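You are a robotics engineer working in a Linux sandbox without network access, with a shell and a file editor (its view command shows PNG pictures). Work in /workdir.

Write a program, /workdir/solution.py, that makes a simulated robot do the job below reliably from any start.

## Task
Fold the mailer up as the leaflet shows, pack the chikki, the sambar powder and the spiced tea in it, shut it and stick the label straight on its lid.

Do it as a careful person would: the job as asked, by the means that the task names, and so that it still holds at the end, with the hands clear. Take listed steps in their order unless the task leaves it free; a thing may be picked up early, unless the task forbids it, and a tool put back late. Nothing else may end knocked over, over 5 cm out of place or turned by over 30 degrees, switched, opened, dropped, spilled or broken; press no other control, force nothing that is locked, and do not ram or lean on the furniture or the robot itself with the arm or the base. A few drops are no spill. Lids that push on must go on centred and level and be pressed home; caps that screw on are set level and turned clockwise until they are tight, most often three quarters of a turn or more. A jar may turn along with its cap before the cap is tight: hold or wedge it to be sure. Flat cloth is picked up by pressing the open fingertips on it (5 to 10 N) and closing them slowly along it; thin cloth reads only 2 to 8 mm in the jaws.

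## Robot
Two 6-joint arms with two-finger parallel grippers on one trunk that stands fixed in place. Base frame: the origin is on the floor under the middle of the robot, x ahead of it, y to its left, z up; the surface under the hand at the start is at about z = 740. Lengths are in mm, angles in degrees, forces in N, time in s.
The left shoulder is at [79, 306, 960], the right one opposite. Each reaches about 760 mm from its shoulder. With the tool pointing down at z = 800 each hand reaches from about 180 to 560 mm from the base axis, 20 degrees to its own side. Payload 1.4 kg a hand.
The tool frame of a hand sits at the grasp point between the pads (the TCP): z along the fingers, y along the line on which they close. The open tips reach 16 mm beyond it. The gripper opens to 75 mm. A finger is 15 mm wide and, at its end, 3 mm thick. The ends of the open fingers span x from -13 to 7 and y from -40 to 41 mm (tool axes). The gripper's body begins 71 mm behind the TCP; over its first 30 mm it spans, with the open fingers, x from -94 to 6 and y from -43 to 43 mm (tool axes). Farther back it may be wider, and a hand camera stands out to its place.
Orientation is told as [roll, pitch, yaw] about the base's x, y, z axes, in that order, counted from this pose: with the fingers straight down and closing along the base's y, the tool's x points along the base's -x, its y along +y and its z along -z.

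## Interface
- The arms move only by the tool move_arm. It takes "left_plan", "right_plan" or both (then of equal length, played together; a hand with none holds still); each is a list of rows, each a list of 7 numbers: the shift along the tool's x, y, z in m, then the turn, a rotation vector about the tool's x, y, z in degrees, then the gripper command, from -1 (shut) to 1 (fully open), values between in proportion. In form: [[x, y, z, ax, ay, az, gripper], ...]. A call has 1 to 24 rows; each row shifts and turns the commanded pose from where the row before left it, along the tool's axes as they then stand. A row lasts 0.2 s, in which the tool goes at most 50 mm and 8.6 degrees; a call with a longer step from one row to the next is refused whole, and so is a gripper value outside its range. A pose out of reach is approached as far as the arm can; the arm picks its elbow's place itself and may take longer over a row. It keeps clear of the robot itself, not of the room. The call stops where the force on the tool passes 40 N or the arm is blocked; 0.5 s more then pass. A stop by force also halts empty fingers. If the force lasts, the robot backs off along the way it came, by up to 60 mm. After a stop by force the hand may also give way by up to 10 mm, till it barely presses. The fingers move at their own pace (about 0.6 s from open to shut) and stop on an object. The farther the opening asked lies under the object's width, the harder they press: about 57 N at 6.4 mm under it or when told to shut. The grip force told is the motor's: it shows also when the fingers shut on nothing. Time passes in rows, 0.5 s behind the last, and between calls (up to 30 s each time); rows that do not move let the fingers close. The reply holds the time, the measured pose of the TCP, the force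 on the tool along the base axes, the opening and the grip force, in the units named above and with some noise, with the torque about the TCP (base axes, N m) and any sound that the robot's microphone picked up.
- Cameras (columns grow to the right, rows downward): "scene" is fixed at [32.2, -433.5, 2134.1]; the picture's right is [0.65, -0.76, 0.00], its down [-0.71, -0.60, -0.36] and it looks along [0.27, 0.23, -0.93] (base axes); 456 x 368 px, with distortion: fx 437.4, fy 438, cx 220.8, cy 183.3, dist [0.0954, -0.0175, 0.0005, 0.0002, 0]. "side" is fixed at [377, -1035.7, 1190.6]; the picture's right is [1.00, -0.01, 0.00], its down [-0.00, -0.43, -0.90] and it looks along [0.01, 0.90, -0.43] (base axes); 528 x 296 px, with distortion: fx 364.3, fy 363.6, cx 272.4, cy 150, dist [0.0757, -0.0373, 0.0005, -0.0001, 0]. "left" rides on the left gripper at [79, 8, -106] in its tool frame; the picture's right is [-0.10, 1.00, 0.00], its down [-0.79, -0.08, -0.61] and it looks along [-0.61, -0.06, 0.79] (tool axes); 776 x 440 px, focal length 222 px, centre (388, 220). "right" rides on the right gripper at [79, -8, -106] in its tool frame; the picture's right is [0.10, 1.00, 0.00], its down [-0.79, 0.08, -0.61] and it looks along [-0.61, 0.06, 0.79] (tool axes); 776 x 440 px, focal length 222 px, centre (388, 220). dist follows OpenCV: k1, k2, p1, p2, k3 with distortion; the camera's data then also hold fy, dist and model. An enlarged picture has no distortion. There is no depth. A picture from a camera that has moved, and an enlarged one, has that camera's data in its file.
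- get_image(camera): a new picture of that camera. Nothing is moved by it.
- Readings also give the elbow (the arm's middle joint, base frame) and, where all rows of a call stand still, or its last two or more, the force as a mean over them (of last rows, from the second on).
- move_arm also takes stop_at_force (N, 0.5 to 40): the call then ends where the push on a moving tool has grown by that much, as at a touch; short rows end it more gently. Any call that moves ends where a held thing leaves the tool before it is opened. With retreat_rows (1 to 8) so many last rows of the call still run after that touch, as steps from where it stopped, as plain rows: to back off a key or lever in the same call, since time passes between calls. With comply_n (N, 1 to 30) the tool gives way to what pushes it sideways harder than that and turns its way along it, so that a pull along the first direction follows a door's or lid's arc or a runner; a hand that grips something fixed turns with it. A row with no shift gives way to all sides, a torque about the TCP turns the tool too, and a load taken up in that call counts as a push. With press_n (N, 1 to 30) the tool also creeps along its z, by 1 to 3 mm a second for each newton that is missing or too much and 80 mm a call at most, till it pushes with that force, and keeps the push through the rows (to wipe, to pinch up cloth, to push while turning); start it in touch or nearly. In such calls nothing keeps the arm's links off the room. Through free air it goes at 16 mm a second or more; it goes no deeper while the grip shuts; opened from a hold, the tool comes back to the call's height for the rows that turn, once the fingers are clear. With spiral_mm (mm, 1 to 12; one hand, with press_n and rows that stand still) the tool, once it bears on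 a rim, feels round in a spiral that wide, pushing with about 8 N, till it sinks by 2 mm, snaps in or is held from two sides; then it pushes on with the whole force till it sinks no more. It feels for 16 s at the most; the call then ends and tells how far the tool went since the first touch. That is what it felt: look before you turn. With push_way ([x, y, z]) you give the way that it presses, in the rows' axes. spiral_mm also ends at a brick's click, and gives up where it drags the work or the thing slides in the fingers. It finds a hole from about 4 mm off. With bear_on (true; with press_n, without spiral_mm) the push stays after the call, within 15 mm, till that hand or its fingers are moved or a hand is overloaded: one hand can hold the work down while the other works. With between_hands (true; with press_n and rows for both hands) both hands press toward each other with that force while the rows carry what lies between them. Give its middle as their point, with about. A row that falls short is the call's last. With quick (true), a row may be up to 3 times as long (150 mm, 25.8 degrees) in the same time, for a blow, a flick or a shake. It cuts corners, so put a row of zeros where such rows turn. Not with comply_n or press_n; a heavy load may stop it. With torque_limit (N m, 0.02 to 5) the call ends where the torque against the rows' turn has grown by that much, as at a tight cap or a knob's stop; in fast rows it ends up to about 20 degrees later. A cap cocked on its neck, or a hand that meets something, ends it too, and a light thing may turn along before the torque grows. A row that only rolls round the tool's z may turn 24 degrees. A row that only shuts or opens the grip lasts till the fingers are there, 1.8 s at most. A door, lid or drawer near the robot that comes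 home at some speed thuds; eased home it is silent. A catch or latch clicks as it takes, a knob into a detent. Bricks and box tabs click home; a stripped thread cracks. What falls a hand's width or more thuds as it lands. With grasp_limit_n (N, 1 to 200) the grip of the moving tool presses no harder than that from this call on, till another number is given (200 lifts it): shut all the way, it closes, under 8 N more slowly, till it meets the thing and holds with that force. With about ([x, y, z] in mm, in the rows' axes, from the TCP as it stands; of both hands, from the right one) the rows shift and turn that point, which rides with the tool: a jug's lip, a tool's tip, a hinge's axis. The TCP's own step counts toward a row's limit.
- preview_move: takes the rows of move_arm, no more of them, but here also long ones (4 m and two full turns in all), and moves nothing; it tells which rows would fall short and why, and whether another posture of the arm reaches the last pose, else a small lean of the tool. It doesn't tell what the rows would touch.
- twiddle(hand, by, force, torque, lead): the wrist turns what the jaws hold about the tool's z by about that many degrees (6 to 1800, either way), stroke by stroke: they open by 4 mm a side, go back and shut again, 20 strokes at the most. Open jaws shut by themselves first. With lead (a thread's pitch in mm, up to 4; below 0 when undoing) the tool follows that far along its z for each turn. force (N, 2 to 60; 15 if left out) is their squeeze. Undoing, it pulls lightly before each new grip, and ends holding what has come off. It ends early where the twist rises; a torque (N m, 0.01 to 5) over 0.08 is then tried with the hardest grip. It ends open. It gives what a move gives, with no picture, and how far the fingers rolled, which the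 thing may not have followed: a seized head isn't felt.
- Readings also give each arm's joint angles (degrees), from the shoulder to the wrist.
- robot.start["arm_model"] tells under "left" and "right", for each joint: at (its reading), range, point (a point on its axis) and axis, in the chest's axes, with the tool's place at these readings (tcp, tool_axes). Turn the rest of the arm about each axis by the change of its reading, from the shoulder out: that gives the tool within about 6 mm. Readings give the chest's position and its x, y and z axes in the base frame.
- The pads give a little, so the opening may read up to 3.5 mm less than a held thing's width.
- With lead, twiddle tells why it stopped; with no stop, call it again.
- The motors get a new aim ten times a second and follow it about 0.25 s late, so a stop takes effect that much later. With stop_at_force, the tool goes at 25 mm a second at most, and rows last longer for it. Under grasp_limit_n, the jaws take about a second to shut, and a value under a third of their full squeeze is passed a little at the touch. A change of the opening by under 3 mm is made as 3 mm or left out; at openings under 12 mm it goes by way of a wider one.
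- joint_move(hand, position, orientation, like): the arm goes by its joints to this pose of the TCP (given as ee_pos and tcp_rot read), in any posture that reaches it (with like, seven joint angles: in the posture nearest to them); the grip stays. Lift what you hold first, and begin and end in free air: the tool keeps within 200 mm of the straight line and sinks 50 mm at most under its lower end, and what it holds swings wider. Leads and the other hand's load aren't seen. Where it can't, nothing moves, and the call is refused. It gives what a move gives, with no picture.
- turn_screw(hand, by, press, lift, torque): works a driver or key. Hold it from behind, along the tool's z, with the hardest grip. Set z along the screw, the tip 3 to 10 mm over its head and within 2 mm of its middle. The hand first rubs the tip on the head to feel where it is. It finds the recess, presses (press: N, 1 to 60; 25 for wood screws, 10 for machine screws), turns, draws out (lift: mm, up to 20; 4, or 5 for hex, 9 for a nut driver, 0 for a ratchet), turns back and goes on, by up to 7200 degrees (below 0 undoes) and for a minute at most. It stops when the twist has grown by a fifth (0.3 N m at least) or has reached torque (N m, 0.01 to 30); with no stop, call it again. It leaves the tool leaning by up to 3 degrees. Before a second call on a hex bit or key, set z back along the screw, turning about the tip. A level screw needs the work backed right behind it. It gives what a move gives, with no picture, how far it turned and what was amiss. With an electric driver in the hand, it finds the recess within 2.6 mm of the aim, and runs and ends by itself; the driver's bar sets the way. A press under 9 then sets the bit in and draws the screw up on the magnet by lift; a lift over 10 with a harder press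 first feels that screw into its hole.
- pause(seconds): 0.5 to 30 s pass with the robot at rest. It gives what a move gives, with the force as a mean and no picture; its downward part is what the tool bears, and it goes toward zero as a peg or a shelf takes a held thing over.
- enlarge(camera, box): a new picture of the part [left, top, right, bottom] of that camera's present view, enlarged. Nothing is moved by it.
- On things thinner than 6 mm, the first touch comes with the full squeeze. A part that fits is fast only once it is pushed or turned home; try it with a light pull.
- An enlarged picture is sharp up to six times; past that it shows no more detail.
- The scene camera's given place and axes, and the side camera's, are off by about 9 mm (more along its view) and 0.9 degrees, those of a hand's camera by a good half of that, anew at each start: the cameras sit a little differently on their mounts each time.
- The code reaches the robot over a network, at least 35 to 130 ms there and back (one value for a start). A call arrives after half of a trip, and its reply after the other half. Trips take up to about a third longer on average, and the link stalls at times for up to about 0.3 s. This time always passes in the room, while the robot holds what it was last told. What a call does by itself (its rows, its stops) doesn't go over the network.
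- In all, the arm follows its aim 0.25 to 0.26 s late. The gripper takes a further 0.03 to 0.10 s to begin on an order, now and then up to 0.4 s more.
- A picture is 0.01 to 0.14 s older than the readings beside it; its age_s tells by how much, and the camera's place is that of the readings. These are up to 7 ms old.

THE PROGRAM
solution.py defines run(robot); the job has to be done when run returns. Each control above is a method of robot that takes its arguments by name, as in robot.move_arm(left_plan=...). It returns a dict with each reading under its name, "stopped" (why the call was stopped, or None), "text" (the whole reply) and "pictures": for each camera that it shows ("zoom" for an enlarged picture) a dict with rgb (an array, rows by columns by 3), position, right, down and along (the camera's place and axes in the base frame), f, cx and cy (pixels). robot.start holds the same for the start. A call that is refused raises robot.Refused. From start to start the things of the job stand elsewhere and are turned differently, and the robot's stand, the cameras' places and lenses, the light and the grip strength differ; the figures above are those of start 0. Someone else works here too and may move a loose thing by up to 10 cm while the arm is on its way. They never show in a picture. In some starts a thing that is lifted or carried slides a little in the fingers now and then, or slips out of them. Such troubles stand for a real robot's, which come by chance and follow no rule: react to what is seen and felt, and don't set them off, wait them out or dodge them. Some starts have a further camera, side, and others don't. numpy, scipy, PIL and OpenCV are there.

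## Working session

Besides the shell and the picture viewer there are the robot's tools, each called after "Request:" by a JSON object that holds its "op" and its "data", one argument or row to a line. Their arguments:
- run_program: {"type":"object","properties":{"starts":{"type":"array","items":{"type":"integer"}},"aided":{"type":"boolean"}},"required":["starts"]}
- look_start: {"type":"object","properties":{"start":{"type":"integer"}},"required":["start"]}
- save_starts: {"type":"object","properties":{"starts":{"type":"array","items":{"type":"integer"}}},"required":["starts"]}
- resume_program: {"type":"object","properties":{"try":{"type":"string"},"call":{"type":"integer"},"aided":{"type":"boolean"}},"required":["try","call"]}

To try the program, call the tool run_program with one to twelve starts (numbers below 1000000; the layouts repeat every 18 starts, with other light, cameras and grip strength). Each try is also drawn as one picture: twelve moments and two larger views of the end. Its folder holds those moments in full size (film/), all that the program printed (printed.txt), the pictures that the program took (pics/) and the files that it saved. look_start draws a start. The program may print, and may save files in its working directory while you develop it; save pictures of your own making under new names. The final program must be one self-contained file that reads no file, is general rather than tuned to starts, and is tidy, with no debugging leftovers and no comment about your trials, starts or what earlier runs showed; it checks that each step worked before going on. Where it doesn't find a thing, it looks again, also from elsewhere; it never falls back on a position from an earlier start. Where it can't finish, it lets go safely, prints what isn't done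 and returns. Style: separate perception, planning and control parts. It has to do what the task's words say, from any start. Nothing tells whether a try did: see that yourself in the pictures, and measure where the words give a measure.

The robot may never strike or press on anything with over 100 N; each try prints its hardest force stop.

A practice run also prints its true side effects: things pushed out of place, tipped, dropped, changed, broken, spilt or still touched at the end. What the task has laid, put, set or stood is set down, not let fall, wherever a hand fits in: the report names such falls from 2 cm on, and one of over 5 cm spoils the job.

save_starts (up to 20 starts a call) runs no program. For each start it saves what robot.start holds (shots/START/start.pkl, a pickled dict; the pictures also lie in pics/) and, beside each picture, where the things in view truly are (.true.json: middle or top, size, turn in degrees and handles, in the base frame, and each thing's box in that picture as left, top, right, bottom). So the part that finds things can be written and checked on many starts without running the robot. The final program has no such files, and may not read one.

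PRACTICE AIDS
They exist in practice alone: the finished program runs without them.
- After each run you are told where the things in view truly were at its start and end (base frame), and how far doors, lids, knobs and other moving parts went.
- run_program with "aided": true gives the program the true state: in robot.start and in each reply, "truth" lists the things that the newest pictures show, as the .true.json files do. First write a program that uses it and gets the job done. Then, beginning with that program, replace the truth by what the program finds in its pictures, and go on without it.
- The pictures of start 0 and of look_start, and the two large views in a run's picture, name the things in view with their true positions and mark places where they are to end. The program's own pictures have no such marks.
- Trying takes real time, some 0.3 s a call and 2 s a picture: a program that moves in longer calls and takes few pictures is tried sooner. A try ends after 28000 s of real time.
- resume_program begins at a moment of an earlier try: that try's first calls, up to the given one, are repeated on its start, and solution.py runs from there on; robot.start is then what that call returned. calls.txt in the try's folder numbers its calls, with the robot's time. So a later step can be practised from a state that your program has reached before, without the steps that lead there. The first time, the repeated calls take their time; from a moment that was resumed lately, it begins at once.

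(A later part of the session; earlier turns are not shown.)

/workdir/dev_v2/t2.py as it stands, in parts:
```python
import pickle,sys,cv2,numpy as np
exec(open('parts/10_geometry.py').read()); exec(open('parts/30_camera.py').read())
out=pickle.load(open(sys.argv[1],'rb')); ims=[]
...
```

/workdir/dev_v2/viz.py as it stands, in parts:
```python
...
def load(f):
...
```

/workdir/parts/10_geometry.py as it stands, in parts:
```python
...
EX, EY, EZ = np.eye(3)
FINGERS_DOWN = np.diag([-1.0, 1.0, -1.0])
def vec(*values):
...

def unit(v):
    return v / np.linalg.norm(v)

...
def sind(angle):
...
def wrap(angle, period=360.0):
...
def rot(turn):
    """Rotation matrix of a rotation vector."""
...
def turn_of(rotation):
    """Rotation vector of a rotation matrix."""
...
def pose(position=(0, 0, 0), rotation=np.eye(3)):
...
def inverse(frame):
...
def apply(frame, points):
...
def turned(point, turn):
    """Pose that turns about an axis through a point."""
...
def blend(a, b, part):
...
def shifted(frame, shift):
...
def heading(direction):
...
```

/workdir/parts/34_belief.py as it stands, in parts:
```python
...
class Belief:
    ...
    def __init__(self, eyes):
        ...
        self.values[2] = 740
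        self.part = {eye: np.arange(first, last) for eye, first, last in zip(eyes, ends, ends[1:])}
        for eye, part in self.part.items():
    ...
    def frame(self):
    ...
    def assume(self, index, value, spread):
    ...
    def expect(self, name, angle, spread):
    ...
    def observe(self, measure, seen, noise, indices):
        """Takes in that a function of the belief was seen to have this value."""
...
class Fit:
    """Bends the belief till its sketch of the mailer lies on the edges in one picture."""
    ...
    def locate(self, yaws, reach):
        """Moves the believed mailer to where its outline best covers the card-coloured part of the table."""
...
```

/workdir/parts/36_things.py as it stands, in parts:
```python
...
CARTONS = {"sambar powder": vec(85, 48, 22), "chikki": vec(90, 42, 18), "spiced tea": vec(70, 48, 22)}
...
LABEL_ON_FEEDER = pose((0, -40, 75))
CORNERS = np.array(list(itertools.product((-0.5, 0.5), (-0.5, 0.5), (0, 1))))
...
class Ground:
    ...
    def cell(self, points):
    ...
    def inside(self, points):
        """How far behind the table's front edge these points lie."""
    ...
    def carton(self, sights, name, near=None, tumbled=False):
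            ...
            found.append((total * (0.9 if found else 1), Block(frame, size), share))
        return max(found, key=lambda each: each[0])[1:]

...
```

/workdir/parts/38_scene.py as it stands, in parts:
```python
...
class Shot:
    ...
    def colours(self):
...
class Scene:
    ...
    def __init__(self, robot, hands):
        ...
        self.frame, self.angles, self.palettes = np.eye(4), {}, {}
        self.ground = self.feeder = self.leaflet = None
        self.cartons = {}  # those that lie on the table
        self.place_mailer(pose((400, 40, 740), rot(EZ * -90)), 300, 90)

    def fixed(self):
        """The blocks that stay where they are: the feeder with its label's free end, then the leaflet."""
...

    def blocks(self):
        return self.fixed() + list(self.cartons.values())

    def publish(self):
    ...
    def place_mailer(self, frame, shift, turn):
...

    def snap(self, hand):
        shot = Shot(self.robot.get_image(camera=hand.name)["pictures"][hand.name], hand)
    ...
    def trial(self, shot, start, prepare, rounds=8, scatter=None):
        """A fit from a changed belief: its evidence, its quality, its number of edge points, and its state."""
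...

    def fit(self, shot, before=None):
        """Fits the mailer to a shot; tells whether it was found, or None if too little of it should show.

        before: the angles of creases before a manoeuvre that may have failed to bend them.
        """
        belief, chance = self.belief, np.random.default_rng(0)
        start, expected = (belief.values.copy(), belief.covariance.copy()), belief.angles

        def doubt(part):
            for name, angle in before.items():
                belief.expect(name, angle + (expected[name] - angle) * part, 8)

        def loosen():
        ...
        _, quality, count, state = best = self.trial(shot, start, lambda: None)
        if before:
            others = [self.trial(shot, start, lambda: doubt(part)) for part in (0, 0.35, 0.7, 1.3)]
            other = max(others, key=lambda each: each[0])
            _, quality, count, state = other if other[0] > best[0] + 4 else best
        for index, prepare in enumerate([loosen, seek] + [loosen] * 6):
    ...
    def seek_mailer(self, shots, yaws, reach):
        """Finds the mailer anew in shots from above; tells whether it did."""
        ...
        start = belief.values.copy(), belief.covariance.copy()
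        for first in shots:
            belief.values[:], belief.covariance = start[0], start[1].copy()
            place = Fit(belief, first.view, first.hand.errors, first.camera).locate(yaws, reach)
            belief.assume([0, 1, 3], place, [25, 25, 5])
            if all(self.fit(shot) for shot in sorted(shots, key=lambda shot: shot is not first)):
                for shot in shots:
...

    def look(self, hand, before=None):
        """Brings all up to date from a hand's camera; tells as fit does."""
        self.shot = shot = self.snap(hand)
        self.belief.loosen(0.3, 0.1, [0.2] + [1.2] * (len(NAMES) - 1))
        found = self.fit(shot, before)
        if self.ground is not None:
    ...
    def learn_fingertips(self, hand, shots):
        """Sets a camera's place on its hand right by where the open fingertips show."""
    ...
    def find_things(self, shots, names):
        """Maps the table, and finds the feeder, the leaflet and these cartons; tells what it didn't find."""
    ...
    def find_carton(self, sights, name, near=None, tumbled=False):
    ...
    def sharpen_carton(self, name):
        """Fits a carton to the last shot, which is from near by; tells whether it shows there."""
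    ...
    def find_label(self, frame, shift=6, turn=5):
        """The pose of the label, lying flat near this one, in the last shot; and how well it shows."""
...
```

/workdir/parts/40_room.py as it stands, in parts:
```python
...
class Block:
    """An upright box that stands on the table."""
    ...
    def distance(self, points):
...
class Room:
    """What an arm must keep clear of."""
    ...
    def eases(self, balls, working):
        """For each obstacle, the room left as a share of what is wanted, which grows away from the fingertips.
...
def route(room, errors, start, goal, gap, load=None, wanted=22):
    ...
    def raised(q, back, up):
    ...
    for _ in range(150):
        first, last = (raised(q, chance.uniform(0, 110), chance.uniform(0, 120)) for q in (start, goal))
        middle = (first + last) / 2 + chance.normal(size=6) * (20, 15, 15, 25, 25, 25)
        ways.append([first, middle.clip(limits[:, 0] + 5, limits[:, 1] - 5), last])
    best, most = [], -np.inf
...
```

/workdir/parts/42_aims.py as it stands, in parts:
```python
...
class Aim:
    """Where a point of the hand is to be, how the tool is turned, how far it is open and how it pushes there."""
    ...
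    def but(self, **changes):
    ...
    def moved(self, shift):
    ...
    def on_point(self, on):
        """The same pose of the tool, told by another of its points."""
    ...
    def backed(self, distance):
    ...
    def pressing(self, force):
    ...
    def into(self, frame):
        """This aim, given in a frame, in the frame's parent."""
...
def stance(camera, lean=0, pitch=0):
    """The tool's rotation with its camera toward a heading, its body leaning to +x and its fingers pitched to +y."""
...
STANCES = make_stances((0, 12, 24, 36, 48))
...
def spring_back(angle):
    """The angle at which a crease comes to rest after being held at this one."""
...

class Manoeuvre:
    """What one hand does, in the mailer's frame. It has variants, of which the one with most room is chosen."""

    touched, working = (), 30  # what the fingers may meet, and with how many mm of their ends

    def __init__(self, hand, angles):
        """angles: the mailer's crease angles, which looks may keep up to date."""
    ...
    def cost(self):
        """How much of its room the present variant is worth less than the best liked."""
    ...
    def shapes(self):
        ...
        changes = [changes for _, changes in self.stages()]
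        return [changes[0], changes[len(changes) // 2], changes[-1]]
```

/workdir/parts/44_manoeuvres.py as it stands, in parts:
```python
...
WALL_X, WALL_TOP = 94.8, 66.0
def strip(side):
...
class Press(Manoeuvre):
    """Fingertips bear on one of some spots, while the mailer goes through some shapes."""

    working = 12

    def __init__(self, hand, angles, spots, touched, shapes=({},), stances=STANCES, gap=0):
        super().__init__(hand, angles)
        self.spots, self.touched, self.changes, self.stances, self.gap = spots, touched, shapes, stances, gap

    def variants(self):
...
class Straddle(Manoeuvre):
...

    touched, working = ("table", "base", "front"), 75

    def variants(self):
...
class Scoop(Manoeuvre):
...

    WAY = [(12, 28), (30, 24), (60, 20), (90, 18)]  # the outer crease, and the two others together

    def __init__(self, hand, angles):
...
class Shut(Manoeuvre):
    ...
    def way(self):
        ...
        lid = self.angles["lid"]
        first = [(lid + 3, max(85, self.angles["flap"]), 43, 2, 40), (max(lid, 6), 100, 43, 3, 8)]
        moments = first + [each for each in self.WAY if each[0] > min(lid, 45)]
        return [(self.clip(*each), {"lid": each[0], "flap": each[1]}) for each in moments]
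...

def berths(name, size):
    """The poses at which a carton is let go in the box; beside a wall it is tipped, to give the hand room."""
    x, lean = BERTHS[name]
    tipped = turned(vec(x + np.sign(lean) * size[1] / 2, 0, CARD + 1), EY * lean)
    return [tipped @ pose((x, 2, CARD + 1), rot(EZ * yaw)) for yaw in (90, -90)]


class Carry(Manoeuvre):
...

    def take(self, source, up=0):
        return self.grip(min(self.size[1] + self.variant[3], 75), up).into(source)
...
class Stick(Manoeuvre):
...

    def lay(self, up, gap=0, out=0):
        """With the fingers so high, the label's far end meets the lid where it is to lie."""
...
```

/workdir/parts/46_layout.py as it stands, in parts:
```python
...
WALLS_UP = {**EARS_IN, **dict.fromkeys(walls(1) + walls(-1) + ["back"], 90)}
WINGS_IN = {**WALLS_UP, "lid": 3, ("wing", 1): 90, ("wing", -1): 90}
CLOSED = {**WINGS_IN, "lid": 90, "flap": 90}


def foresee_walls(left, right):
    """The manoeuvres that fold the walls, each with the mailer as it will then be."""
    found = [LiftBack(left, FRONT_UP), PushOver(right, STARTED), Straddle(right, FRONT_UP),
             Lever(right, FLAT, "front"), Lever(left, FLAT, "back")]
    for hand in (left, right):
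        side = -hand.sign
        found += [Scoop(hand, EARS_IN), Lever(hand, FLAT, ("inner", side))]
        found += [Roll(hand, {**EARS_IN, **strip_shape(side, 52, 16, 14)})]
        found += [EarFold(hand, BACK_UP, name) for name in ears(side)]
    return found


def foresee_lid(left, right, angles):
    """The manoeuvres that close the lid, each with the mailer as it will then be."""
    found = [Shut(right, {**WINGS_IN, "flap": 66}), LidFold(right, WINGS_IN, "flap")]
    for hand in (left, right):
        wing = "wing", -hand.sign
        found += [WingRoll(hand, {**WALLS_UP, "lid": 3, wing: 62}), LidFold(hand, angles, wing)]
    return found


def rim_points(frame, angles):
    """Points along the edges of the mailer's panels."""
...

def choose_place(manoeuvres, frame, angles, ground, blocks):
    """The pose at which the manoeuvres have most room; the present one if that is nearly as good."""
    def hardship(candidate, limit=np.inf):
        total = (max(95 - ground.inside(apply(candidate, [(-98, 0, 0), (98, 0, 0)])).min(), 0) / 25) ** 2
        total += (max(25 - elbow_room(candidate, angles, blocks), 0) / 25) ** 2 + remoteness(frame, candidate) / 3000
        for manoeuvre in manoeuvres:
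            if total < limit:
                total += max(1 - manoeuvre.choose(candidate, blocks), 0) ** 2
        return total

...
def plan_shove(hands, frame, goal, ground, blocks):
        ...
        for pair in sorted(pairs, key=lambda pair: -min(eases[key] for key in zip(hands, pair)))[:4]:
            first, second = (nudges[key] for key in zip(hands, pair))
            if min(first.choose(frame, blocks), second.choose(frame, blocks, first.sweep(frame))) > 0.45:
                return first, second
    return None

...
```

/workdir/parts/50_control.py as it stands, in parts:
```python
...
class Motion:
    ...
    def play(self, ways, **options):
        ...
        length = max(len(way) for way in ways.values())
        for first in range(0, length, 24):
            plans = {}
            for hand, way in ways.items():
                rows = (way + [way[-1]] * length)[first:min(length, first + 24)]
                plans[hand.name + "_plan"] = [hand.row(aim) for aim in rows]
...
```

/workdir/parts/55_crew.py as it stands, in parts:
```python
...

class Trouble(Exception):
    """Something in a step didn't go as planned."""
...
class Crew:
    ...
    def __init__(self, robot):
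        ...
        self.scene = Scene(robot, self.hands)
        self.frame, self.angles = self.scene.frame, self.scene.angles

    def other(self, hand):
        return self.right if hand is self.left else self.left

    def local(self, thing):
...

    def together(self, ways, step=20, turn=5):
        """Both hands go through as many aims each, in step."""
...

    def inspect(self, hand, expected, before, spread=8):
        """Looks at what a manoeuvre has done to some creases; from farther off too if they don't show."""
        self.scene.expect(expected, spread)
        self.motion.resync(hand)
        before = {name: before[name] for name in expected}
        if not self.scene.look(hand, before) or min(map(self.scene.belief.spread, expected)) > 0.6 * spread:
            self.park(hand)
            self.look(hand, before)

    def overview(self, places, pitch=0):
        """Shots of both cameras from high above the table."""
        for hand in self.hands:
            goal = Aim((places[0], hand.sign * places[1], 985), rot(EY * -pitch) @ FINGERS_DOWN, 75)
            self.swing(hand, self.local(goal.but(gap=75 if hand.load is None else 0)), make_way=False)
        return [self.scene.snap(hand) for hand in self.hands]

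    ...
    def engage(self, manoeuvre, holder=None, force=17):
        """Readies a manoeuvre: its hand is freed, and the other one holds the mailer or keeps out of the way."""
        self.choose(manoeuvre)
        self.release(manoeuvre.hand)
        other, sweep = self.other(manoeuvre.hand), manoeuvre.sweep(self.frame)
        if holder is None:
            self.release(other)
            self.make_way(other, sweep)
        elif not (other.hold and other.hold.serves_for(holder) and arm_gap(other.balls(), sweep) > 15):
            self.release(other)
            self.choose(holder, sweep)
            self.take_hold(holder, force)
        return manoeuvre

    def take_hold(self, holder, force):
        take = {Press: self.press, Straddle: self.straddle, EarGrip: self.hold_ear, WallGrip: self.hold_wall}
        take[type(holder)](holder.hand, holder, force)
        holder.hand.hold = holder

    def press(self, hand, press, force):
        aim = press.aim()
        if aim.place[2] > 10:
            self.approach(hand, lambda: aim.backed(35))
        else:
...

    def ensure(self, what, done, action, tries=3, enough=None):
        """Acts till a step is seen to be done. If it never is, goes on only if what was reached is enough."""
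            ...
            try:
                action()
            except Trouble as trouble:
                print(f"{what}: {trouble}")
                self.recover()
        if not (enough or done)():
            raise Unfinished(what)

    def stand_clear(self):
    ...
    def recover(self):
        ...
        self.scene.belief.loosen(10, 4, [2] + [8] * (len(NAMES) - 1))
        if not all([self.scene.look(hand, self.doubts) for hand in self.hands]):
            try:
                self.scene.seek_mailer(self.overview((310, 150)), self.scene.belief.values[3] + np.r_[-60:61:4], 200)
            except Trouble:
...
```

```bash
cd /workdir && python3 - <<'EOF'
import re
def sub(path, old, new, count=1):
    s=open(path).read()
    assert old in s, (path, old)
    open(path,'w').write(s.replace(old,new,count))

# ---- scene: guesses instead of before
p='parts/38_scene.py'
sub(p,'''    def fit(self, shot, before=None):
        """Fits the mailer to a shot; tells whether it was found, or None if too little of it should show.

        before: the angles of creases before a manoeuvre that may have failed to bend them.
        """
        belief, chance = self.belief, np.random.default_rng(0)
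        start, expected = (belief.values.copy(), belief.covariance.copy()), belief.angles

        def doubt(part):
            for name, angle in before.items():
                belief.expect(name, angle + (expected[name] - angle) * part, 8)
''','''    def fit(self, shot, guesses=()):
        """Fits the mailer to a shot; tells whether it was found, or None if too little of it should show.

        guesses: other crease angles that a manoeuvre may have left, if it failed.
        """
        belief, chance = self.belief, np.random.default_rng(0)
        start = belief.values.copy(), belief.covariance.copy()

        def suppose(guess):
            for name, angle in guess.items():
                belief.expect(name, angle, 8)
''')
sub(p,'''        if before:
            others = [self.trial(shot, start, lambda: doubt(part)) for part in (0, 0.35, 0.7, 1.3)]
            other = max(others, key=lambda each: each[0])
''','''        if guesses:
            other = max((self.trial(shot, start, lambda: suppose(guess)) for guess in guesses), key=first)
''')
sub(p,'''    def look(self, hand, before=None):''','''    def look(self, hand, guesses=()):''')
sub(p,'found = self.fit(shot, before)','found = self.fit(shot, guesses)')
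sub(p,'''        for first in shots:
            belief.values[:], belief.covariance = start[0], start[1].copy()
            place = Fit(belief, first.view, first.hand.errors, first.camera).locate(yaws, reach)
            belief.assume([0, 1, 3], place, [25, 25, 5])
            if all(self.fit(shot) for shot in sorted(shots, key=lambda shot: shot is not first)):''','''        for lead in shots:
            belief.values[:], belief.covariance = start[0], start[1].copy()
            place = Fit(belief, lead.view, lead.hand.errors, lead.camera).locate(yaws, reach)
            belief.assume([0, 1, 3], place, [25, 25, 5])
            if all(self.fit(shot) for shot in sorted(shots, key=lambda shot: shot is not lead)):''')
sub(p,'''        self.cartons = {}  # those that lie on the table
''','''        self.cartons, self.packed = {}, {}  # blocks on the table; blocks in the box, in its frame
''')
sub(p,'''    def blocks(self):
        return self.fixed() + list(self.cartons.values())
''','''    def blocks(self, but=None):
        return self.fixed() + [block for name, block in self.cartons.items() if name != but]
''')
sub('parts/10_geometry.py','''def unit(v):''','''def first(items):
    return items[0]


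def unit(v):''')
sub('parts/36_things.py','max(found, key=lambda each: each[0])','max(found, key=first)')
sub('parts/34_belief.py','''{eye: np.arange(first, last) for eye, first, last in zip(eyes, ends, ends[1:])}''','''{eye: np.arange(start, end) for eye, start, end in zip(eyes, ends, ends[1:])}''')
sub('parts/40_room.py','''        first, last = (raised(q, chance.uniform(0, 110), chance.uniform(0, 120)) for q in (start, goal))
        middle = (first + last) / 2 + chance.normal(size=6) * (20, 15, 15, 25, 25, 25)
        ways.append([first, middle.clip(limits[:, 0] + 5, limits[:, 1] - 5), last])''','''        early, late = (raised(q, chance.uniform(0, 110), chance.uniform(0, 120)) for q in (start, goal))
        middle = (early + late) / 2 + chance.normal(size=6) * (20, 15, 15, 25, 25, 25)
        ways.append([early, middle.clip(limits[:, 0] + 5, limits[:, 1] - 5), late])''')
sub('parts/50_control.py','''        for first in range(0, length, 24):''','''        for start in range(0, length, 24):''')
sub('parts/50_control.py','''[first:min(length, first + 24)]''','''[start:min(length, start + 24)]''')
sub('parts/44_manoeuvres.py','''        first = [(lid + 3, max(85, self.angles["flap"]), 43, 2, 40), (max(lid, 6), 100, 43, 3, 8)]
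        moments = first + [''','''        moments = [(lid + 3, max(85, self.angles["flap"]), 43, 2, 40), (max(lid, 6), 100, 43, 3, 8)]
        moments += [''')

# ---- manoeuvres
p='parts/42_aims.py'
sub(p,'''    touched, working = (), 30  # what the fingers may meet, and with how many mm of their ends
''','''    touched, working = (), 30  # what the fingers may meet, and with how many mm of their ends
    leeway, changes = 60, [{}]  # of a hold: how far the hand draws back from it, and the shapes that it lasts through
''')
sub(p,'''class Manoeuvre:''','''def between(angles, target, parts):
    """Shapes on the way from some crease angles to a target."""
    return [{name: angles[name] + (angle - angles[name]) * part for name, angle in target.items()} for part in parts]


class Manoeuvre:''')
sub(p,'''        return [changes[0], changes[len(changes) // 2], changes[-1]]
''','''        return [changes[0], changes[len(changes) // 2], changes[-1]]


def best_of(manoeuvres, frame, blocks):
    """Of manoeuvres with the same end, the ease of the one with most room, and that one."""
    return max(((each.choose(frame, blocks) - each.cost() / 2, each) for each in manoeuvres), key=first)
''')
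p='parts/44_manoeuvres.py'
sub(p,'''    """Fingertips bear on one of some spots, while the mailer goes through some shapes."""

    working = 12

    def __init__(self, hand, angles, spots, touched, shapes=({},), stances=STANCES, gap=0):
        super().__init__(hand, angles)
        self.spots, self.touched, self.changes, self.stances, self.gap = spots, touched, shapes, stances, gap
''','''    """Fingertips bear on one of some spots."""

    working, leeway = 12, 40

    def __init__(self, hand, angles, spots, touched, stances=STANCES, gap=0):
        super().__init__(hand, angles)
        self.spots, self.touched, self.stances, self.gap = np.array(spots, float), touched, stances, gap
''')
sub(p,'''    touched, working = ("table", "base", "front"), 75
''','''    touched, working, leeway = ("table", "base", "front"), 75, 90
''')

# ---- layout
p='parts/46_layout.py'
s=open(p).read()
a=s.index('def foresee_walls'); b=s.index('def rim_points')
s=s[:a]+'''def foresee_walls(left, right):
    """The steps that fold the walls, each as the manoeuvres that can do it, with the mailer as it will then be."""
    found = [PushOver(right, STARTED), Straddle(right, FRONT_UP), Lever(right, FLAT, "front"), Lever(left, FLAT, "back")]
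    for hand in (left, right):
        side = -hand.sign
        found += [Scoop(hand, EARS_IN), Lever(hand, FLAT, ("inner", side))]
        found += [Roll(hand, {**EARS_IN, **strip_shape(side, 52, 16, 14)})]
        found += [EarFold(hand, BACK_UP, name) for name in ears(side)]
    return [[LiftBack(left, FRONT_UP), LiftBack(right, FRONT_UP)]] + [[each] for each in found]


def foresee_lid(left, right, angles):
    """Likewise the steps that close the lid, from these angles on."""
    found = [Shut(right, {**WINGS_IN, "flap": 66}), LidFold(right, WINGS_IN, "flap")]
    for hand in (left, right):
        wing = "wing", -hand.sign
        found += [WingRoll(hand, {**LID_UP, wing: 62}), LidFold(hand, LID_UP, wing)]
    return [[LidRaise(left, dict(angles)), LidRaise(right, dict(angles))]] + [[each] for each in found]


'''+s[b:]
s=s.replace('''WINGS_IN = {**WALLS_UP, "lid": 3, ("wing", 1): 90, ("wing", -1): 90}
CLOSED = {**WINGS_IN, "lid": 90, "flap": 90}
''','''LID_UP = {**WALLS_UP, "lid": 3}
WINGS_IN = {**LID_UP, ("wing", 1): 90, ("wing", -1): 90}
''')
s=s.replace('''def choose_place(manoeuvres, frame, angles, ground, blocks):
    """The pose at which the manoeuvres have most room; the present one if that is nearly as good."""
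    def hardship(candidate, limit=np.inf):
        total = (max(95 - ground.inside(''','''def choose_place(steps, frame, angles, ground, blocks, depth):
    """The pose at which these steps have most room; the present one if that is nearly as good.

    depth: how far behind the table's edge the middle of the base is to lie.
    """
    def hardship(candidate, limit=np.inf):
        total = (max(depth - ground.inside(''')
s=s.replace('''        for manoeuvre in manoeuvres:
            if total < limit:
                total += max(1 - manoeuvre.choose(candidate, blocks), 0) ** 2
''','''        for manoeuvres in steps:
            if total < limit:
                total += max(1 - best_of(manoeuvres, candidate, blocks)[0], 0) ** 2
''')
s=s.replace('''            first, second = (nudges[key] for key in zip(hands, pair))
            if min(first.choose(frame, blocks), second.choose(frame, blocks, first.sweep(frame))) > 0.45:
                return first, second
''','''            one, other = (nudges[key] for key in zip(hands, pair))
            if min(one.choose(frame, blocks), other.choose(frame, blocks, one.sweep(frame))) > 0.45:
                return one, other
''')
open(p,'w').write(s.rstrip('\n')+'\n')

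# ---- crew
p='parts/55_crew.py'
sub(p,'''        self.frame, self.angles = self.scene.frame, self.scene.angles
''','''        self.frame, self.angles = self.scene.frame, self.scene.angles
        self.guesses = []  # shapes that the present manoeuvre may leave the mailer in
        self.place = self.needed = None  # where the mailer is to lie, and the balls of the arms at work there
        self.carry = None  # the manoeuvre of a hand that holds a carton
''')
sub(p,'''    def together(self, ways''','''    def ease_off(self, hand, *aims, **options):
        """Goes back through some aims, and on the way stops making up for what was missed."""
        trim, hand.trim = hand.trim, np.zeros(3)
        self.go(hand, *[aim.moved(trim * part) for aim, part in zip(aims, np.linspace(1, 0, len(aims)))], **options)

    def together(self, ways''')
sub(p,'''    def look(self, hand, before=None):
        require(self.scene.look(hand, before) is not False, "the mailer isn't where it was")
''','''    def look(self, hand, guesses=()):
        require(self.scene.look(hand, guesses) is not False, "the mailer isn't where it was")
''')
sub(p,'''    def inspect(self, hand, expected, before, spread=8):
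        """Looks at what a manoeuvre has done to some creases; from farther off too if they don't show."""
        self.scene.expect(expected, spread)
        self.motion.resync(hand)
        before = {name: before[name] for name in expected}
        if not self.scene.look(hand, before) or min(map(self.scene.belief.spread, expected)) > 0.6 * spread:
            self.park(hand)
            self.look(hand, before)

    def overview(self, places, pitch=0):
        """Shots of both cameras from high above the table."""
        for hand in self.hands:
            goal = Aim((places[0], hand.sign * places[1], 985), rot(EY * -pitch) @ FINGERS_DOWN, 75)
            self.swing(hand, self.local(goal.but(gap=75 if hand.load is None else 0)), make_way=False)
''','''    def inspect(self, hand, expected, spread=8):
        """Looks at what a manoeuvre has done to some creases; from farther off too if they don't show."""
        guesses = between(self.before, expected, (0, 0.35, 0.7, 1.3))
        self.scene.expect(expected, spread)
        self.motion.resync(hand)
        if not self.scene.look(hand, guesses) or min(map(self.scene.belief.spread, expected)) > 0.6 * spread:
            self.park(hand)
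            self.look(hand, guesses)

    def overview(self, x, y, pitch):
        """Shots of both cameras from high above the table."""
        for hand in self.hands:
            goal = Aim((x, hand.sign * y, 988), rot(EY * -pitch) @ FINGERS_DOWN, 75 if hand.load is None else 0)
            self.swing(hand, self.local(goal), make_way=False)
''')
sub(p,'''        self.choose(manoeuvre)
        self.release(manoeuvre.hand)
        other, sweep = self.other(manoeuvre.hand), manoeuvre.sweep(self.frame)
        if holder is None:
            self.release(other)
            self.make_way(other, sweep)
        elif not (other.hold and other.hold.serves_for(holder) and arm_gap(other.balls(), sweep) > 15):
            self.release(other)
            self.choose(holder, sweep)
            self.take_hold(holder, force)
        return manoeuvre
''','''        self.choose(manoeuvre)
        self.release(manoeuvre.hand)
        other, sweep, shapes = self.other(manoeuvre.hand), manoeuvre.sweep(self.frame), manoeuvre.shapes()
        self.before, self.guesses = dict(self.angles), between(self.angles, shapes[-1], np.linspace(0, 1, 7))
        if holder is None:
            self.release(other)
            self.make_way(other, sweep)
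        elif not self.still_holds(holder, sweep, shapes):
            self.release(other)
            holder.changes = shapes
            self.choose(holder, sweep)
            self.take_hold(holder, force)
        return manoeuvre

    def still_holds(self, holder, sweep, shapes):
        """Whether a hand holds the mailer in this way already, and can stay through a manoeuvre."""
        hand = holder.hand
        rooms = [Room(self.frame, {**self.angles, **shape}, (), sweep, holder.touched) for shape in shapes]
        return (type(hand.hold) is type(holder) and hand.hold.touched == holder.touched
                and all(min(room.eases(hand.balls(), holder.working).values()) > 0.5 for room in rooms))
''')
sub(p,'''        if not all([self.scene.look(hand, self.doubts) for hand in self.hands]):
            try:
                self.scene.seek_mailer(self.overview((310, 150)), self.scene.belief.values[3] + np.r_[-60:61:4], 200)''','''        if not all([self.scene.look(hand, self.guesses) for hand in self.hands]):
            try:
                self.scene.seek_mailer(self.overview(*VIEWS[0]), self.scene.belief.values[3] + np.r_[-60:61:4], 200)''')
sub(p,'''class Trouble(Exception):''','''VIEWS = [(310, 150, 0), (360, 300, 18), (400, 130, 25), (300, 400, 5)]  # x, y and pitch of the hands for an overview


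class Trouble(Exception):''')
sub(p,'''        self.guesses = []  # shapes that the present manoeuvre may leave the mailer in
''','''        self.before, self.guesses = {}, []  # the mailer's shape before the present manoeuvre, and some that it may leave
''')
s=open(p).read(); open(p,'w').write(s.rstrip('\n')+'\n')
for p in ('parts/44_manoeuvres.py','parts/40_room.py','parts/36_things.py'):
    s=open(p).read(); open(p,'w').write(s.rstrip('\n')+'\n')
EOF
cat > parts/60_things.py <<'EOF'


# ============================================================================
# Control: finding things, moving cartons, and bringing the mailer to its place
# ============================================================================

def survey(crew):
    """Finds the mailer and the other things, from further views as long as one is missing."""
    scene, shots, missing = crew.scene, [], ["mailer"]
    for view in VIEWS:
        new = crew.overview(*view)
        if "mailer" in missing and not scene.seek_mailer(new, np.r_[-180:180:4], 350):
            continue
        for shot in new if shots else ():
            scene.fit(shot)
        shots += new
        missing = scene.find_things(shots, CARTONS) if len(shots) > 2 else ["things"]
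        if not missing:
            break
    require(not missing, "not found: " + ", ".join(missing))
    for hand in crew.hands:
        calibrate(crew, hand)
    scene.find_things(shots, CARTONS)
    scene.surveyed = True


def calibrate(crew, hand):
    """Looks at the blank from several postures, from which the arm's own errors come out."""
    foot, shots = hand.linkage.foot * (1, 1, 0), []
    toward = crew.frame[:3, 3] * (1, 1, 0) - foot
    spot = foot + unit(toward) * min(np.linalg.norm(toward), 420) + EZ * crew.frame[2, 3]
    for height, pitch, lean, turn in ((55, 0, 0, 0), (80, 0, -25, -90), (80, -25, 15, -30)):
        rotation = (rot(EZ * (heading(toward) + 45 * hand.sign)) @ rot(EY * pitch) @ rot(EX * lean * hand.sign)
                    @ rot(EZ * turn * hand.sign))
        crew.swing(hand, crew.local(Aim(spot + EZ * height, rotation @ FINGERS_DOWN, 75)))
        crew.scene.look(hand)
        shots.append(crew.scene.shot)
    crew.scene.learn_fingertips(hand, shots)
    crew.park(hand, 60)


def seek_carton(crew, name):
    """Finds a carton that has been dropped or moved."""
    for view in VIEWS:
        if crew.scene.find_carton([shot.colours() for shot in crew.overview(*view)], name, tumbled=True):
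            return
    raise Unfinished(f"finding the {name}")


def pick_up(crew, name, targets):
    """targets: a function that gives, for a hand, the poses in the mailer's frame where it may set the carton down."""
    scene = crew.scene
    for _ in range(3):
        block = scene.cartons[name]
        ways = [Carry(hand, crew.angles, block.size, crew.local(block.frame), targets(hand)) for hand in crew.hands]
        ease, carry = best_of(ways, crew.frame, scene.blocks(but=name))
        require(ease > -0.5, "no hand reaches it")
        hand = carry.hand
        crew.release(crew.other(hand))
        crew.make_way(crew.other(hand), carry.sweep(crew.frame))
        crew.swing(hand, carry.take(carry.source, 55).but(gap=75))
        scene.look(hand)
        if not scene.sharpen_carton(name):
            seek_carton(crew, name)
        elif remoteness(block.frame, scene.cartons[name].frame) < 40:
            break
    else:
        raise Trouble("it keeps moving")
    source = crew.local(scene.cartons[name].frame)
    crew.go(hand, carry.take(source, 28), gain=0.8)
    crew.go(hand, carry.take(source), gain=0.5, step=15)
    del scene.cartons[name]
    crew.grip(hand, carry.take(source).but(gap=0), block.size[1] - 8, rows=6, grasp_limit_n=28)
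    hand.load, crew.carry = carry.load(), carry
    crew.go(hand, *[carry.take(source, up).but(gap=0) for up in (10, 60)])


def set_down(crew, in_box):
    carry, hand = crew.carry, crew.carry.hand
    crew.swing(hand, carry.put(0, 95 if in_box else 55))
    if in_box:
        crew.look(hand)
        crew.go(hand, carry.put(0, 70), gain=0.8)
    require(hand.gap > carry.size[1] - 8, "it has slipped out")
    crew.go(hand, carry.put(0, 28), gain=0.8, step=20)
    crew.go(hand, carry.put(0), step=8, may_stop=True)
    hand.load, free = None, crew.here(hand).but(gap=hand.gap + 6)
    crew.go(hand, *[free] * 4, free.backed(18), step=8, may_stop=True)
    crew.go(hand, free.backed(30), free.but(gap=free.gap - 10).backed(60), free.backed(100), grasp_limit_n=200)


def move_carton(crew, name, targets, in_box=False):
    """Carries a carton to a target, from wherever it is now, and sees where it has come to lie."""
    scene = crew.scene
    try:
        if crew.carry is None:
            if name not in scene.cartons:
                return seek_carton(crew, name)
            pick_up(crew, name, targets)
        hand, target = crew.carry.hand, crew.carry.variant[4]
        set_down(crew, in_box)
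    finally:
        if crew.carry and (crew.carry.hand.load is None or crew.carry.hand.gap < crew.carry.size[1] - 8):
            crew.carry.hand.load = crew.carry = None
    scene.expect({}, 0)
    scene.look(hand)
    if not scene.find_carton([scene.shot.colours()], name, (crew.frame @ target)[:3, 3]):
        seek_carton(crew, name)


def clear_ground(crew, frames, balls):
    """Moves aside the cartons that lie where the mailer is to go, or the arms."""
    scene, ground = crew.scene, crew.scene.ground
    free = needed_ground(ground, frames, crew.angles, np.concatenate([balls, crew.needed]))
    for name in [name for name in CARTONS if name not in scene.packed]:
        def clear():
            block = scene.cartons.get(name)
            return block and free[tuple(ground.cell(apply(block.frame, CORNERS * block.size)).T)].min() > 0

        def spots(hand):
            return [crew.local(spot) for spot in spare_spots(ground, free, hand, scene.blocks(but=name))]

        crew.ensure(f"moving the {name} aside", clear, lambda: move_carton(crew, name, spots), 5,
                    lambda: crew.carry is None)


def shove(crew, nudges):
    """Both hands push the flat blank along by its notches."""
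    move = nudges[0].move
    for nudge_ in nudges:
        crew.swing(nudge_.hand, nudge_.aim(0, 16, 50))
    before = crew.frame.copy()
    for hand in crew.hands:
        crew.look(hand)
    require(remoteness(before, crew.frame) < 25, "the mailer has moved")
    for each in nudges:
        crew.go(each.hand, each.aim(0, 16, 10), gain=0.8)
    crew.together({each.hand: [each.aim(0, 16), each.aim(0, 16).pressing(3)] for each in nudges}, step=10)
    parts, ways = np.linspace(0, 1, 2 + int(remoteness(np.eye(4), move) / 10)), {}
    for each in nudges:
        aims = [each.aim(0, 16)] + [each.aim(part) for part in parts]
        ahead = [unit(b.place - a.place + 1e-6) for a, b in zip(aims, aims[1:])]
        ways[each.hand] = [aim.but(push=1.5 * way - 3 * EZ) for aim, way in zip(aims, ahead + ahead[-1:])]
    try:
        crew.together(ways)
        crew.together({each.hand: [each.aim(1, 0, 2), each.aim(1, 4, 12), each.aim(1, 4, 70)] for each in nudges})
    finally:
        crew.scene.place_mailer(crew.frame @ move, 12, 4)
    for hand in crew.hands:
        crew.look(hand)


def drag(crew, grip, goal):
    """One hand pulls the mailer along by a wall."""
    hand = grip.hand
    crew.engage(grip)
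    crew.take_hold(grip, 1)
    aim, move = crew.here(hand).pressing(1), crew.local(goal)
    for parts in (np.linspace(0, 1, 6)[1:], [1]):
        crew.go(hand, *[aim.into(blend(np.eye(4), move, part)) for part in parts], step=15, gain=vec(0.8, 0.8, 0))
    crew.scene.place_mailer(goal, 6, 2)
    crew.release(hand)
    crew.look(hand)


def bring_nearer(crew):
    """Gets the mailer nearer to its place, in the way that its present shape allows."""
    scene, goal = crew.scene, crew.place
    way = [blend(crew.frame, goal, part) for part in np.linspace(0, 1, 6)]
    if crew.angles["front"] < 60:
        nudges = plan_shove(crew.hands, crew.frame, goal, scene.ground, scene.fixed())
        require(nudges, "there is no way to shove it")
        way += [crew.frame @ blend(np.eye(4), nudges[0].move, part) for part in (0.5, 1)]
        before = crew.frame.copy()
        clear_ground(crew, way, np.concatenate([each.sweep(crew.frame) for each in nudges]))
        require(remoteness(before, crew.frame) < 25, "the mailer has moved")
        shove(crew, nudges)
    else:
        grips = [WallGrip(hand, crew.angles) for hand in crew.hands if rolled(crew.angles, -hand.sign)]
        grips = grips or [Straddle(hand, crew.angles) for hand in crew.hands]
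        grip = max(grips, key=lambda each: min(each.choose(frame, scene.fixed()) for frame in (goal, crew.frame)))
        clear_ground(crew, way, grip.sweep(crew.frame))
        drag(crew, grip, goal)


def keep_place(crew, slack=45):
    """Sees to it that the mailer lies at its place, and no carton in the way."""
    crew.ensure("bringing the mailer within reach", lambda: remoteness(crew.frame, crew.place) < slack,
                lambda: bring_nearer(crew), 6, lambda: remoteness(crew.frame, crew.place) < 100)
    clear_ground(crew, [crew.frame], crew.needed)


def move_for(crew, steps, depth):
    """Chooses the place for some steps, and brings the mailer there."""
    scene = crew.scene
    crew.place = choose_place(steps, crew.frame.copy(), crew.angles, scene.ground, scene.fixed(), depth)
    crew.needed = np.concatenate([best_of(each, crew.place, scene.fixed())[1].sweep(crew.place) for each in steps])
    keep_place(crew, 22)
EOF
cat > parts/62_walls.py <<'EOF'


# ============================================================================
# Control: folding the walls
# ============================================================================

def rolled(angles, side):
    return angles["outer", side] > 82 and sum(angles[name] for name in strip(side)) > 255


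def start_panel(crew, hand, name):
    """Bends a flat panel so far that a finger gets at it."""
    lever = crew.engage(Lever(hand, crew.angles, name))
    aim, wide, tight, force = lever.aim, min(lever.span + 7, 75), lever.span - 14, 19
    crew.approach(hand, lambda: aim(0, wide, wide, up=30))
    crew.go(hand, aim(0, wide, wide, up=10), gain=vec(0.7, 0.7, 0))
    crew.go(hand, aim(0, wide, wide), aim(0, wide, wide, 6, pinning=0), aim(0, wide, wide, force, pinning=0.55), step=4)
    crew.grip(hand, aim(0, lever.span, tight, force, pinning=0.6), lever.span - 8, rows=6, grasp_limit_n=14)
    span, tilts, hand.trim = hand.gap, np.linspace(0, lever.top, int(lever.top / 3) + 2)[1:], np.zeros(3)
    crew.go(hand, aim(0, span, tight, force, pinning=0.8, pull=lever.pull),
            *[aim(tilt, span, tight, force, pull=lever.pull) for tilt in tilts])
    crew.wait(lever.hold)
    tilt, free = lever.top / 2 + 4, min(hand.gap + 10, 75)
    crew.go(hand, aim(tilt, span, tight, force, pull=lever.pull / 2), aim(tilt, span, free, 0.7 * force),
            aim(tilt, span, free, 6), aim(tilt, span, free, up=8), aim(0, span, free, up=60), step=20, grasp_limit_n=200)
    crew.scene.expect({}, 0, 5)
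    crew.inspect(hand, dict.fromkeys([name] + ["base"] * (name == "back"), 0.3 * (lever.top - 7)), 7)


def fold_front(crew):
    hand, angles = crew.right, crew.angles
    holder = Press(crew.left, angles, [(x, 85, CARD) for x in (-20, -50)], ["table"] + NAMES,
                   [stance(180, lean) for lean in (-40, -30, -20)], 75)
    push = crew.engage(PushOver(hand, angles), holder)

    def at_edge(drive=0, load=0.0, out=0, up=0):
        return push.aim(angles["front"], min(push.WIDTH * sind(angles["front"]), 22), drive, load, out, up)

    def driving(angle):
        over = np.interp(angle, (50, 90), (min(push.WIDTH * sind(start), 22), 18))
        return push.aim(angle, over, np.interp(angle, (10, 30, 60, 90), (6, 4, 1, 0)))

    crew.approach(hand, lambda: at_edge(out=14, up=40))
    start = angles["front"]
    crew.go(hand, at_edge(out=12, up=10), gain=0.8)
    crew.go(hand, at_edge(out=12), at_edge(out=12).pressing(2), step=5)
    if start < 40:
        crew.go(hand, at_edge().but(push=(0, 3, -2)), at_edge(5, 0.3), step=4)
    stops = [start] + [angle for angle in (30, 50, 70, 90, 108, 124, 136) if angle > start + 5] + [push.TOP] * 2
    for a, b in zip(stops, stops[1:]):
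        crew.go(hand, *map(driving, np.linspace(a, b, 5)[1:]), gain=0.6)
    crew.wait(5)
    crew.ease_off(hand, *[push.aim(90 + (push.TOP - 90) * part, 18, 0, part) for part in np.linspace(1, 0, 5)])
    crew.go(hand, push.aim(80, 18, 0, 0), push.aim(80, 18, 0, 0, up=50))
    crew.scene.expect({("front ear", side): -12 for side in SIDES}, 8)
    crew.inspect(hand, {"front": spring_back(push.TOP)}, 6)


def fold_back(crew):
    scene, angles = crew.scene, crew.angles
    _, lift = best_of([LiftBack(hand, angles) for hand in crew.hands], crew.frame, scene.blocks())
    hand, bias = lift.hand, 0.0
    crew.engage(lift, Straddle(crew.other(hand), angles), 16)

    def lead(start, end, slant, load=1.0, gain=0.7):
        """Leads the wall to a shape, sees with the other hand's camera how far it falls short, and tells that."""
        nonlocal bias
        aims = [lift.aim(shape, slant, 0, load) for shape in np.linspace(start, end, 5)[1:]]
        crew.go(hand, *aims)
        require(hand.gap > 1, "the wing has slipped out")
        back, lid = (placed(name, lift.shape(*end))[:3, 2] for name in ("back", "lid"))
        twist = turn_of(crew.local(hand.tcp)[:3, :3] @ aims[-1].rotation.T)[0]
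        felt = end[0] + np.degrees((crew.miss(hand, aims[-1]) - lid * np.radians(twist) * 48) @ back / 62.7)
        scene.expect_lid(felt + bias, end[0] + end[1] + twist, {lift.wing: end[2]})
        if scene.look(crew.other(hand)):
            bias = angles["back"] - felt
        hand.trim += gain * back * np.radians(end[0] - angles["back"]) * 62.7
        return end[0] - angles["back"]

    scene.expect({name: angles[name] for name in ("back", "lid")}, 5)
    crew.approach(hand, lambda: lift.ready(55).moved(EZ * 10))
    crew.go(hand, lift.ready(44), gain=0.8)
    crew.go(hand, lift.ready(), gain=0.8)
    now, slant = (angles["back"], angles["lid"], lift.FOLD), lift.variant[0]
    for index, shapes in enumerate(lift.lifts):
        if index:
            crew.wait(2)
            hand.trim *= 0.3
            lead(now, (spring_back(now[0]) + 2, now[1] / 2, lift.FOLD), slant, 0.2, 0)
            now, hand.trim = (angles["back"] - 2, angles["lid"], lift.FOLD), np.zeros(3)
            slants = np.r_[slant, np.linspace(slant, lift.variant[index], 5), lift.variant[index]]
            crew.go(hand, *[lift.aim(now, each, 14, 0) for each in slants])
        slant = lift.variant[index]
        crew.grip(hand, lift.aim(now, slant, 0, 0), rows=3)
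        for shape in shapes:
            short, now = lead(now, shape, slant), shape
    for _ in range(3):
        short = lead(now, now, slant) if abs(short) > 2 else short
    crew.wait(5)
    crew.ease_off(hand, *[lift.aim(each[:3], slant, 0, each[3]) for each in np.linspace((*now, 1), (*lift.END, 0), 8)])
    crew.go(hand, *[lift.aim(lift.END, slant, 30, 0)] * 2, lift.aim(lift.END, slant, 30, 0, 50))
    scene.expect({lift.wing: 10}, 8)
    crew.inspect(hand, {"back": lift.END[0] - 6, "lid": lift.END[1]})


def fold_ear(crew, hand, name):
    side, angles = -hand.sign, crew.angles
    holder = Press(crew.other(hand), angles, [(-side * 140, y, CARD) for y in (-40, 0, 40)], ["table"] + strip(-side))
    fold = crew.engage(EarFold(hand, angles, name), holder)

    def bent(angle, gap=0, out=0):
        return fold.aim(gap, out, fold.shape(angle))

    crew.approach(hand, lambda: fold.ready(20, 50))
    crew.go(hand, fold.ready(20, 35), gain=0.8)
    crew.go(hand, fold.ready(20), gain=0.5, step=20)
    crew.grip(hand, fold.ready(0), rows=3)
    crew.go(hand, *map(bent, np.linspace(angles[name] + 12, fold.TOP, 24)[1:]), turn=7)
    axis = placed(fold.wall, fold.shape(0))[:3, :3] @ PANELS[name].axis
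    lag = turn_of(bent(fold.TOP).rotation @ crew.local(hand.tcp)[:3, :3].T) @ axis
    crew.go(hand, *[bent(fold.TOP + lag.clip(0, 15))] * 4)
    crew.wait(4)
    rest = spring_back(fold.TOP) + 2
    crew.go(hand, *map(bent, np.linspace(fold.TOP, rest, 9)[1:]), turn=7)
    crew.go(hand, *[bent(rest, 20)] * 3, bent(rest, 20, 50))
    crew.inspect(hand, {name: rest})


def side_holder(crew, hand, rolling):
    """How the other hand holds the mailer while this one works on its side wall."""
    other, side, angles = crew.other(hand), -hand.sign, crew.angles
    if rolled(angles, -side):
        return WallGrip(other, angles), 12
    if rolling:
        return EarGrip(other, angles, ("back ear", -side)), 14
    return Press(other, angles, [(-side * x, y, CARD) for x in (10, 40) for y in (-15, 15)], ["table", "base"]), 17


def raise_side(crew, hand):
    scoop = crew.engage(Scoop(hand, crew.angles), *side_holder(crew, hand, False))

    def way(a, b):
        return [scoop.aim(scoop.shape(*each)) for each in np.linspace(a, b, 5)[1:]]

    crew.approach(hand, lambda: scoop.under(255, 40))
    crew.go(hand, scoop.under(245, 10), gain=0.8)
    crew.go(hand, scoop.under(242, 2), gain=0.6)
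    deepest, held = scoop.under(218, 2), scoop.aim(scoop.shape(*scoop.WAY[0]))
    crew.go(hand, scoop.under(228, 1), deepest.but(push=-EX * scoop.side), step=6)
    crew.go(hand, *[deepest.toward(held, part) for part in (0.25, 0.5, 0.75)])
    crew.grip(hand, held, rows=3)
    for a, b in zip(scoop.WAY, scoop.WAY[1:]):
        crew.go(hand, *way(a, b), gain=0.5, step=20)
    crew.wait(3)
    crew.go(hand, *way(scoop.WAY[-1], scoop.END), step=20)
    rest = scoop.shape(*scoop.END)
    crew.go(hand, *[scoop.aim(rest, 25)] * 3, scoop.aim(rest, 25, 45))
    crew.inspect(hand, rest, 7)


def roll_side(crew, hand):
    roll = crew.engage(Roll(hand, crew.angles), *side_holder(crew, hand, True))
    crew.approach(hand, lambda: roll.ready(25))
    crew.go(hand, roll.ready(12), gain=0.8)
    for angle, lean, outer in roll.way():
        crew.go(hand, roll.aim(angle, lean, outer), gain=0.5 if angle < 200 else vec(0, 0, 0.5), step=10)
    crew.grip(hand, roll.aim(*roll.WAY[-1]).on_point((0, 0, 16)).but(gap=0), 5)
    crew.wait(2)
    crew.withdraw(hand, 75)
    crew.inspect(hand, dict.fromkeys(strip(roll.side), 90), 4)


def seat_side(crew, hand):
    """Presses a rolled wall down, so that its tabs are home in their slots."""
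    side = -hand.sign
    press = Press(hand, crew.angles, [(side * WALL_X, -15, WALL_TOP)], walls(side))
    crew.engage(press)
    crew.take_hold(press, 12)
    crew.release(hand)
    crew.inspect(hand, dict.fromkeys(strip(side), 90), 4)
EOF
cat > parts/64_lid.py <<'EOF'


# ============================================================================
# Control: closing the lid and labelling it
# ============================================================================

def wall_holder(crew, hand):
    side = -hand.sign
    return Press(hand, crew.angles, [(side * 95.5, y, WALL_TOP) for y in (0, -20, -40)], walls(side))


def load_holder(crew, hand):
    """A hand bears on the carton in the middle of the box, out of the way of the wings."""
    block = min(crew.scene.packed.values(), key=lambda each: abs(each.frame[0, 3]))
    top = apply(block.frame, EZ * block.size[2]) * (1, 0, 1)
    return Press(hand, crew.angles, [top + (-hand.sign * x, y, 0) for x in (0, 12) for y in (-15, 0)], ["base"])


def fold_on_lid(crew, fold, holder, hold):
    """Folds a wing or the flap, or only stands the lid up."""
    hand, angles = fold.hand, crew.angles
    crew.engage(fold, holder, 15)

    def ready(gap, out=0):
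        return fold.aim(angles["lid"], angles[fold.name], gap, out)

    crew.approach(hand, lambda: ready(34, 42))
    crew.go(hand, ready(34, 35), gain=0.8)
    crew.go(hand, ready(34), gain=0.5, step=20)
    crew.grip(hand, ready(0), rows=3)
    way, (lid, rest) = fold.way(), fold.end()
    for part in (way[0:3], way[2:5], way[4:7]):
        shapes = [shape for a, b in zip(part, part[1:]) for shape in np.linspace(a, b, 5)[1:]]
        crew.go(hand, *[fold.aim(*shape) for shape in shapes], gain=0.3, turn=7)
    crew.wait(hold)
    crew.go(hand, *[fold.aim(*shape) for shape in np.linspace(way[-1], (fold.leave, rest), 9)[1:]], turn=7)
    crew.wait(3)
    crew.go(hand, fold.aim(lid, rest), *[fold.aim(lid, rest, 34)] * 3, fold.aim(lid, rest, 34, 40))
    crew.inspect(hand, {fold.name: rest, "lid": lid}, 7)


def raise_lid(crew):
    _, fold = best_of([LidRaise(hand, crew.angles) for hand in crew.hands], crew.frame, crew.scene.blocks())
    fold_on_lid(crew, fold, wall_holder(crew, crew.other(fold.hand)), 0.5)


def fold_wing(crew, hand):
    fold_on_lid(crew, LidFold(hand, crew.angles, ("wing", -hand.sign)), load_holder(crew, crew.other(hand)), 2)


def fold_flap(crew):
    fold_on_lid(crew, LidFold(crew.right, crew.angles, "flap"), wall_holder(crew, crew.left), 3)


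def roll_wing(crew, hand):
    roll = crew.engage(WingRoll(hand, crew.angles), load_holder(crew, crew.other(hand)), 15)
    crew.approach(hand, lambda: roll.ready(35))
    crew.go(hand, roll.ready(), gain=0.8)
    lid, stops = crew.angles["lid"], [crew.angles[roll.wing]] + roll.way() + [roll.TOP]
    for a, b in zip(stops, stops[1:]):
        crew.go(hand, *[roll.aim(roll.shape(angle, lid)) for angle in np.linspace(a, b, 4)[1:]], gain=0.6, step=8)
    crew.wait(4)
    free = roll.aim(roll.shape(88, lid), load=0)
    crew.ease_off(hand, roll.aim(roll.shape(roll.TOP, lid)), roll.aim(roll.shape(135, lid), load=0.5),
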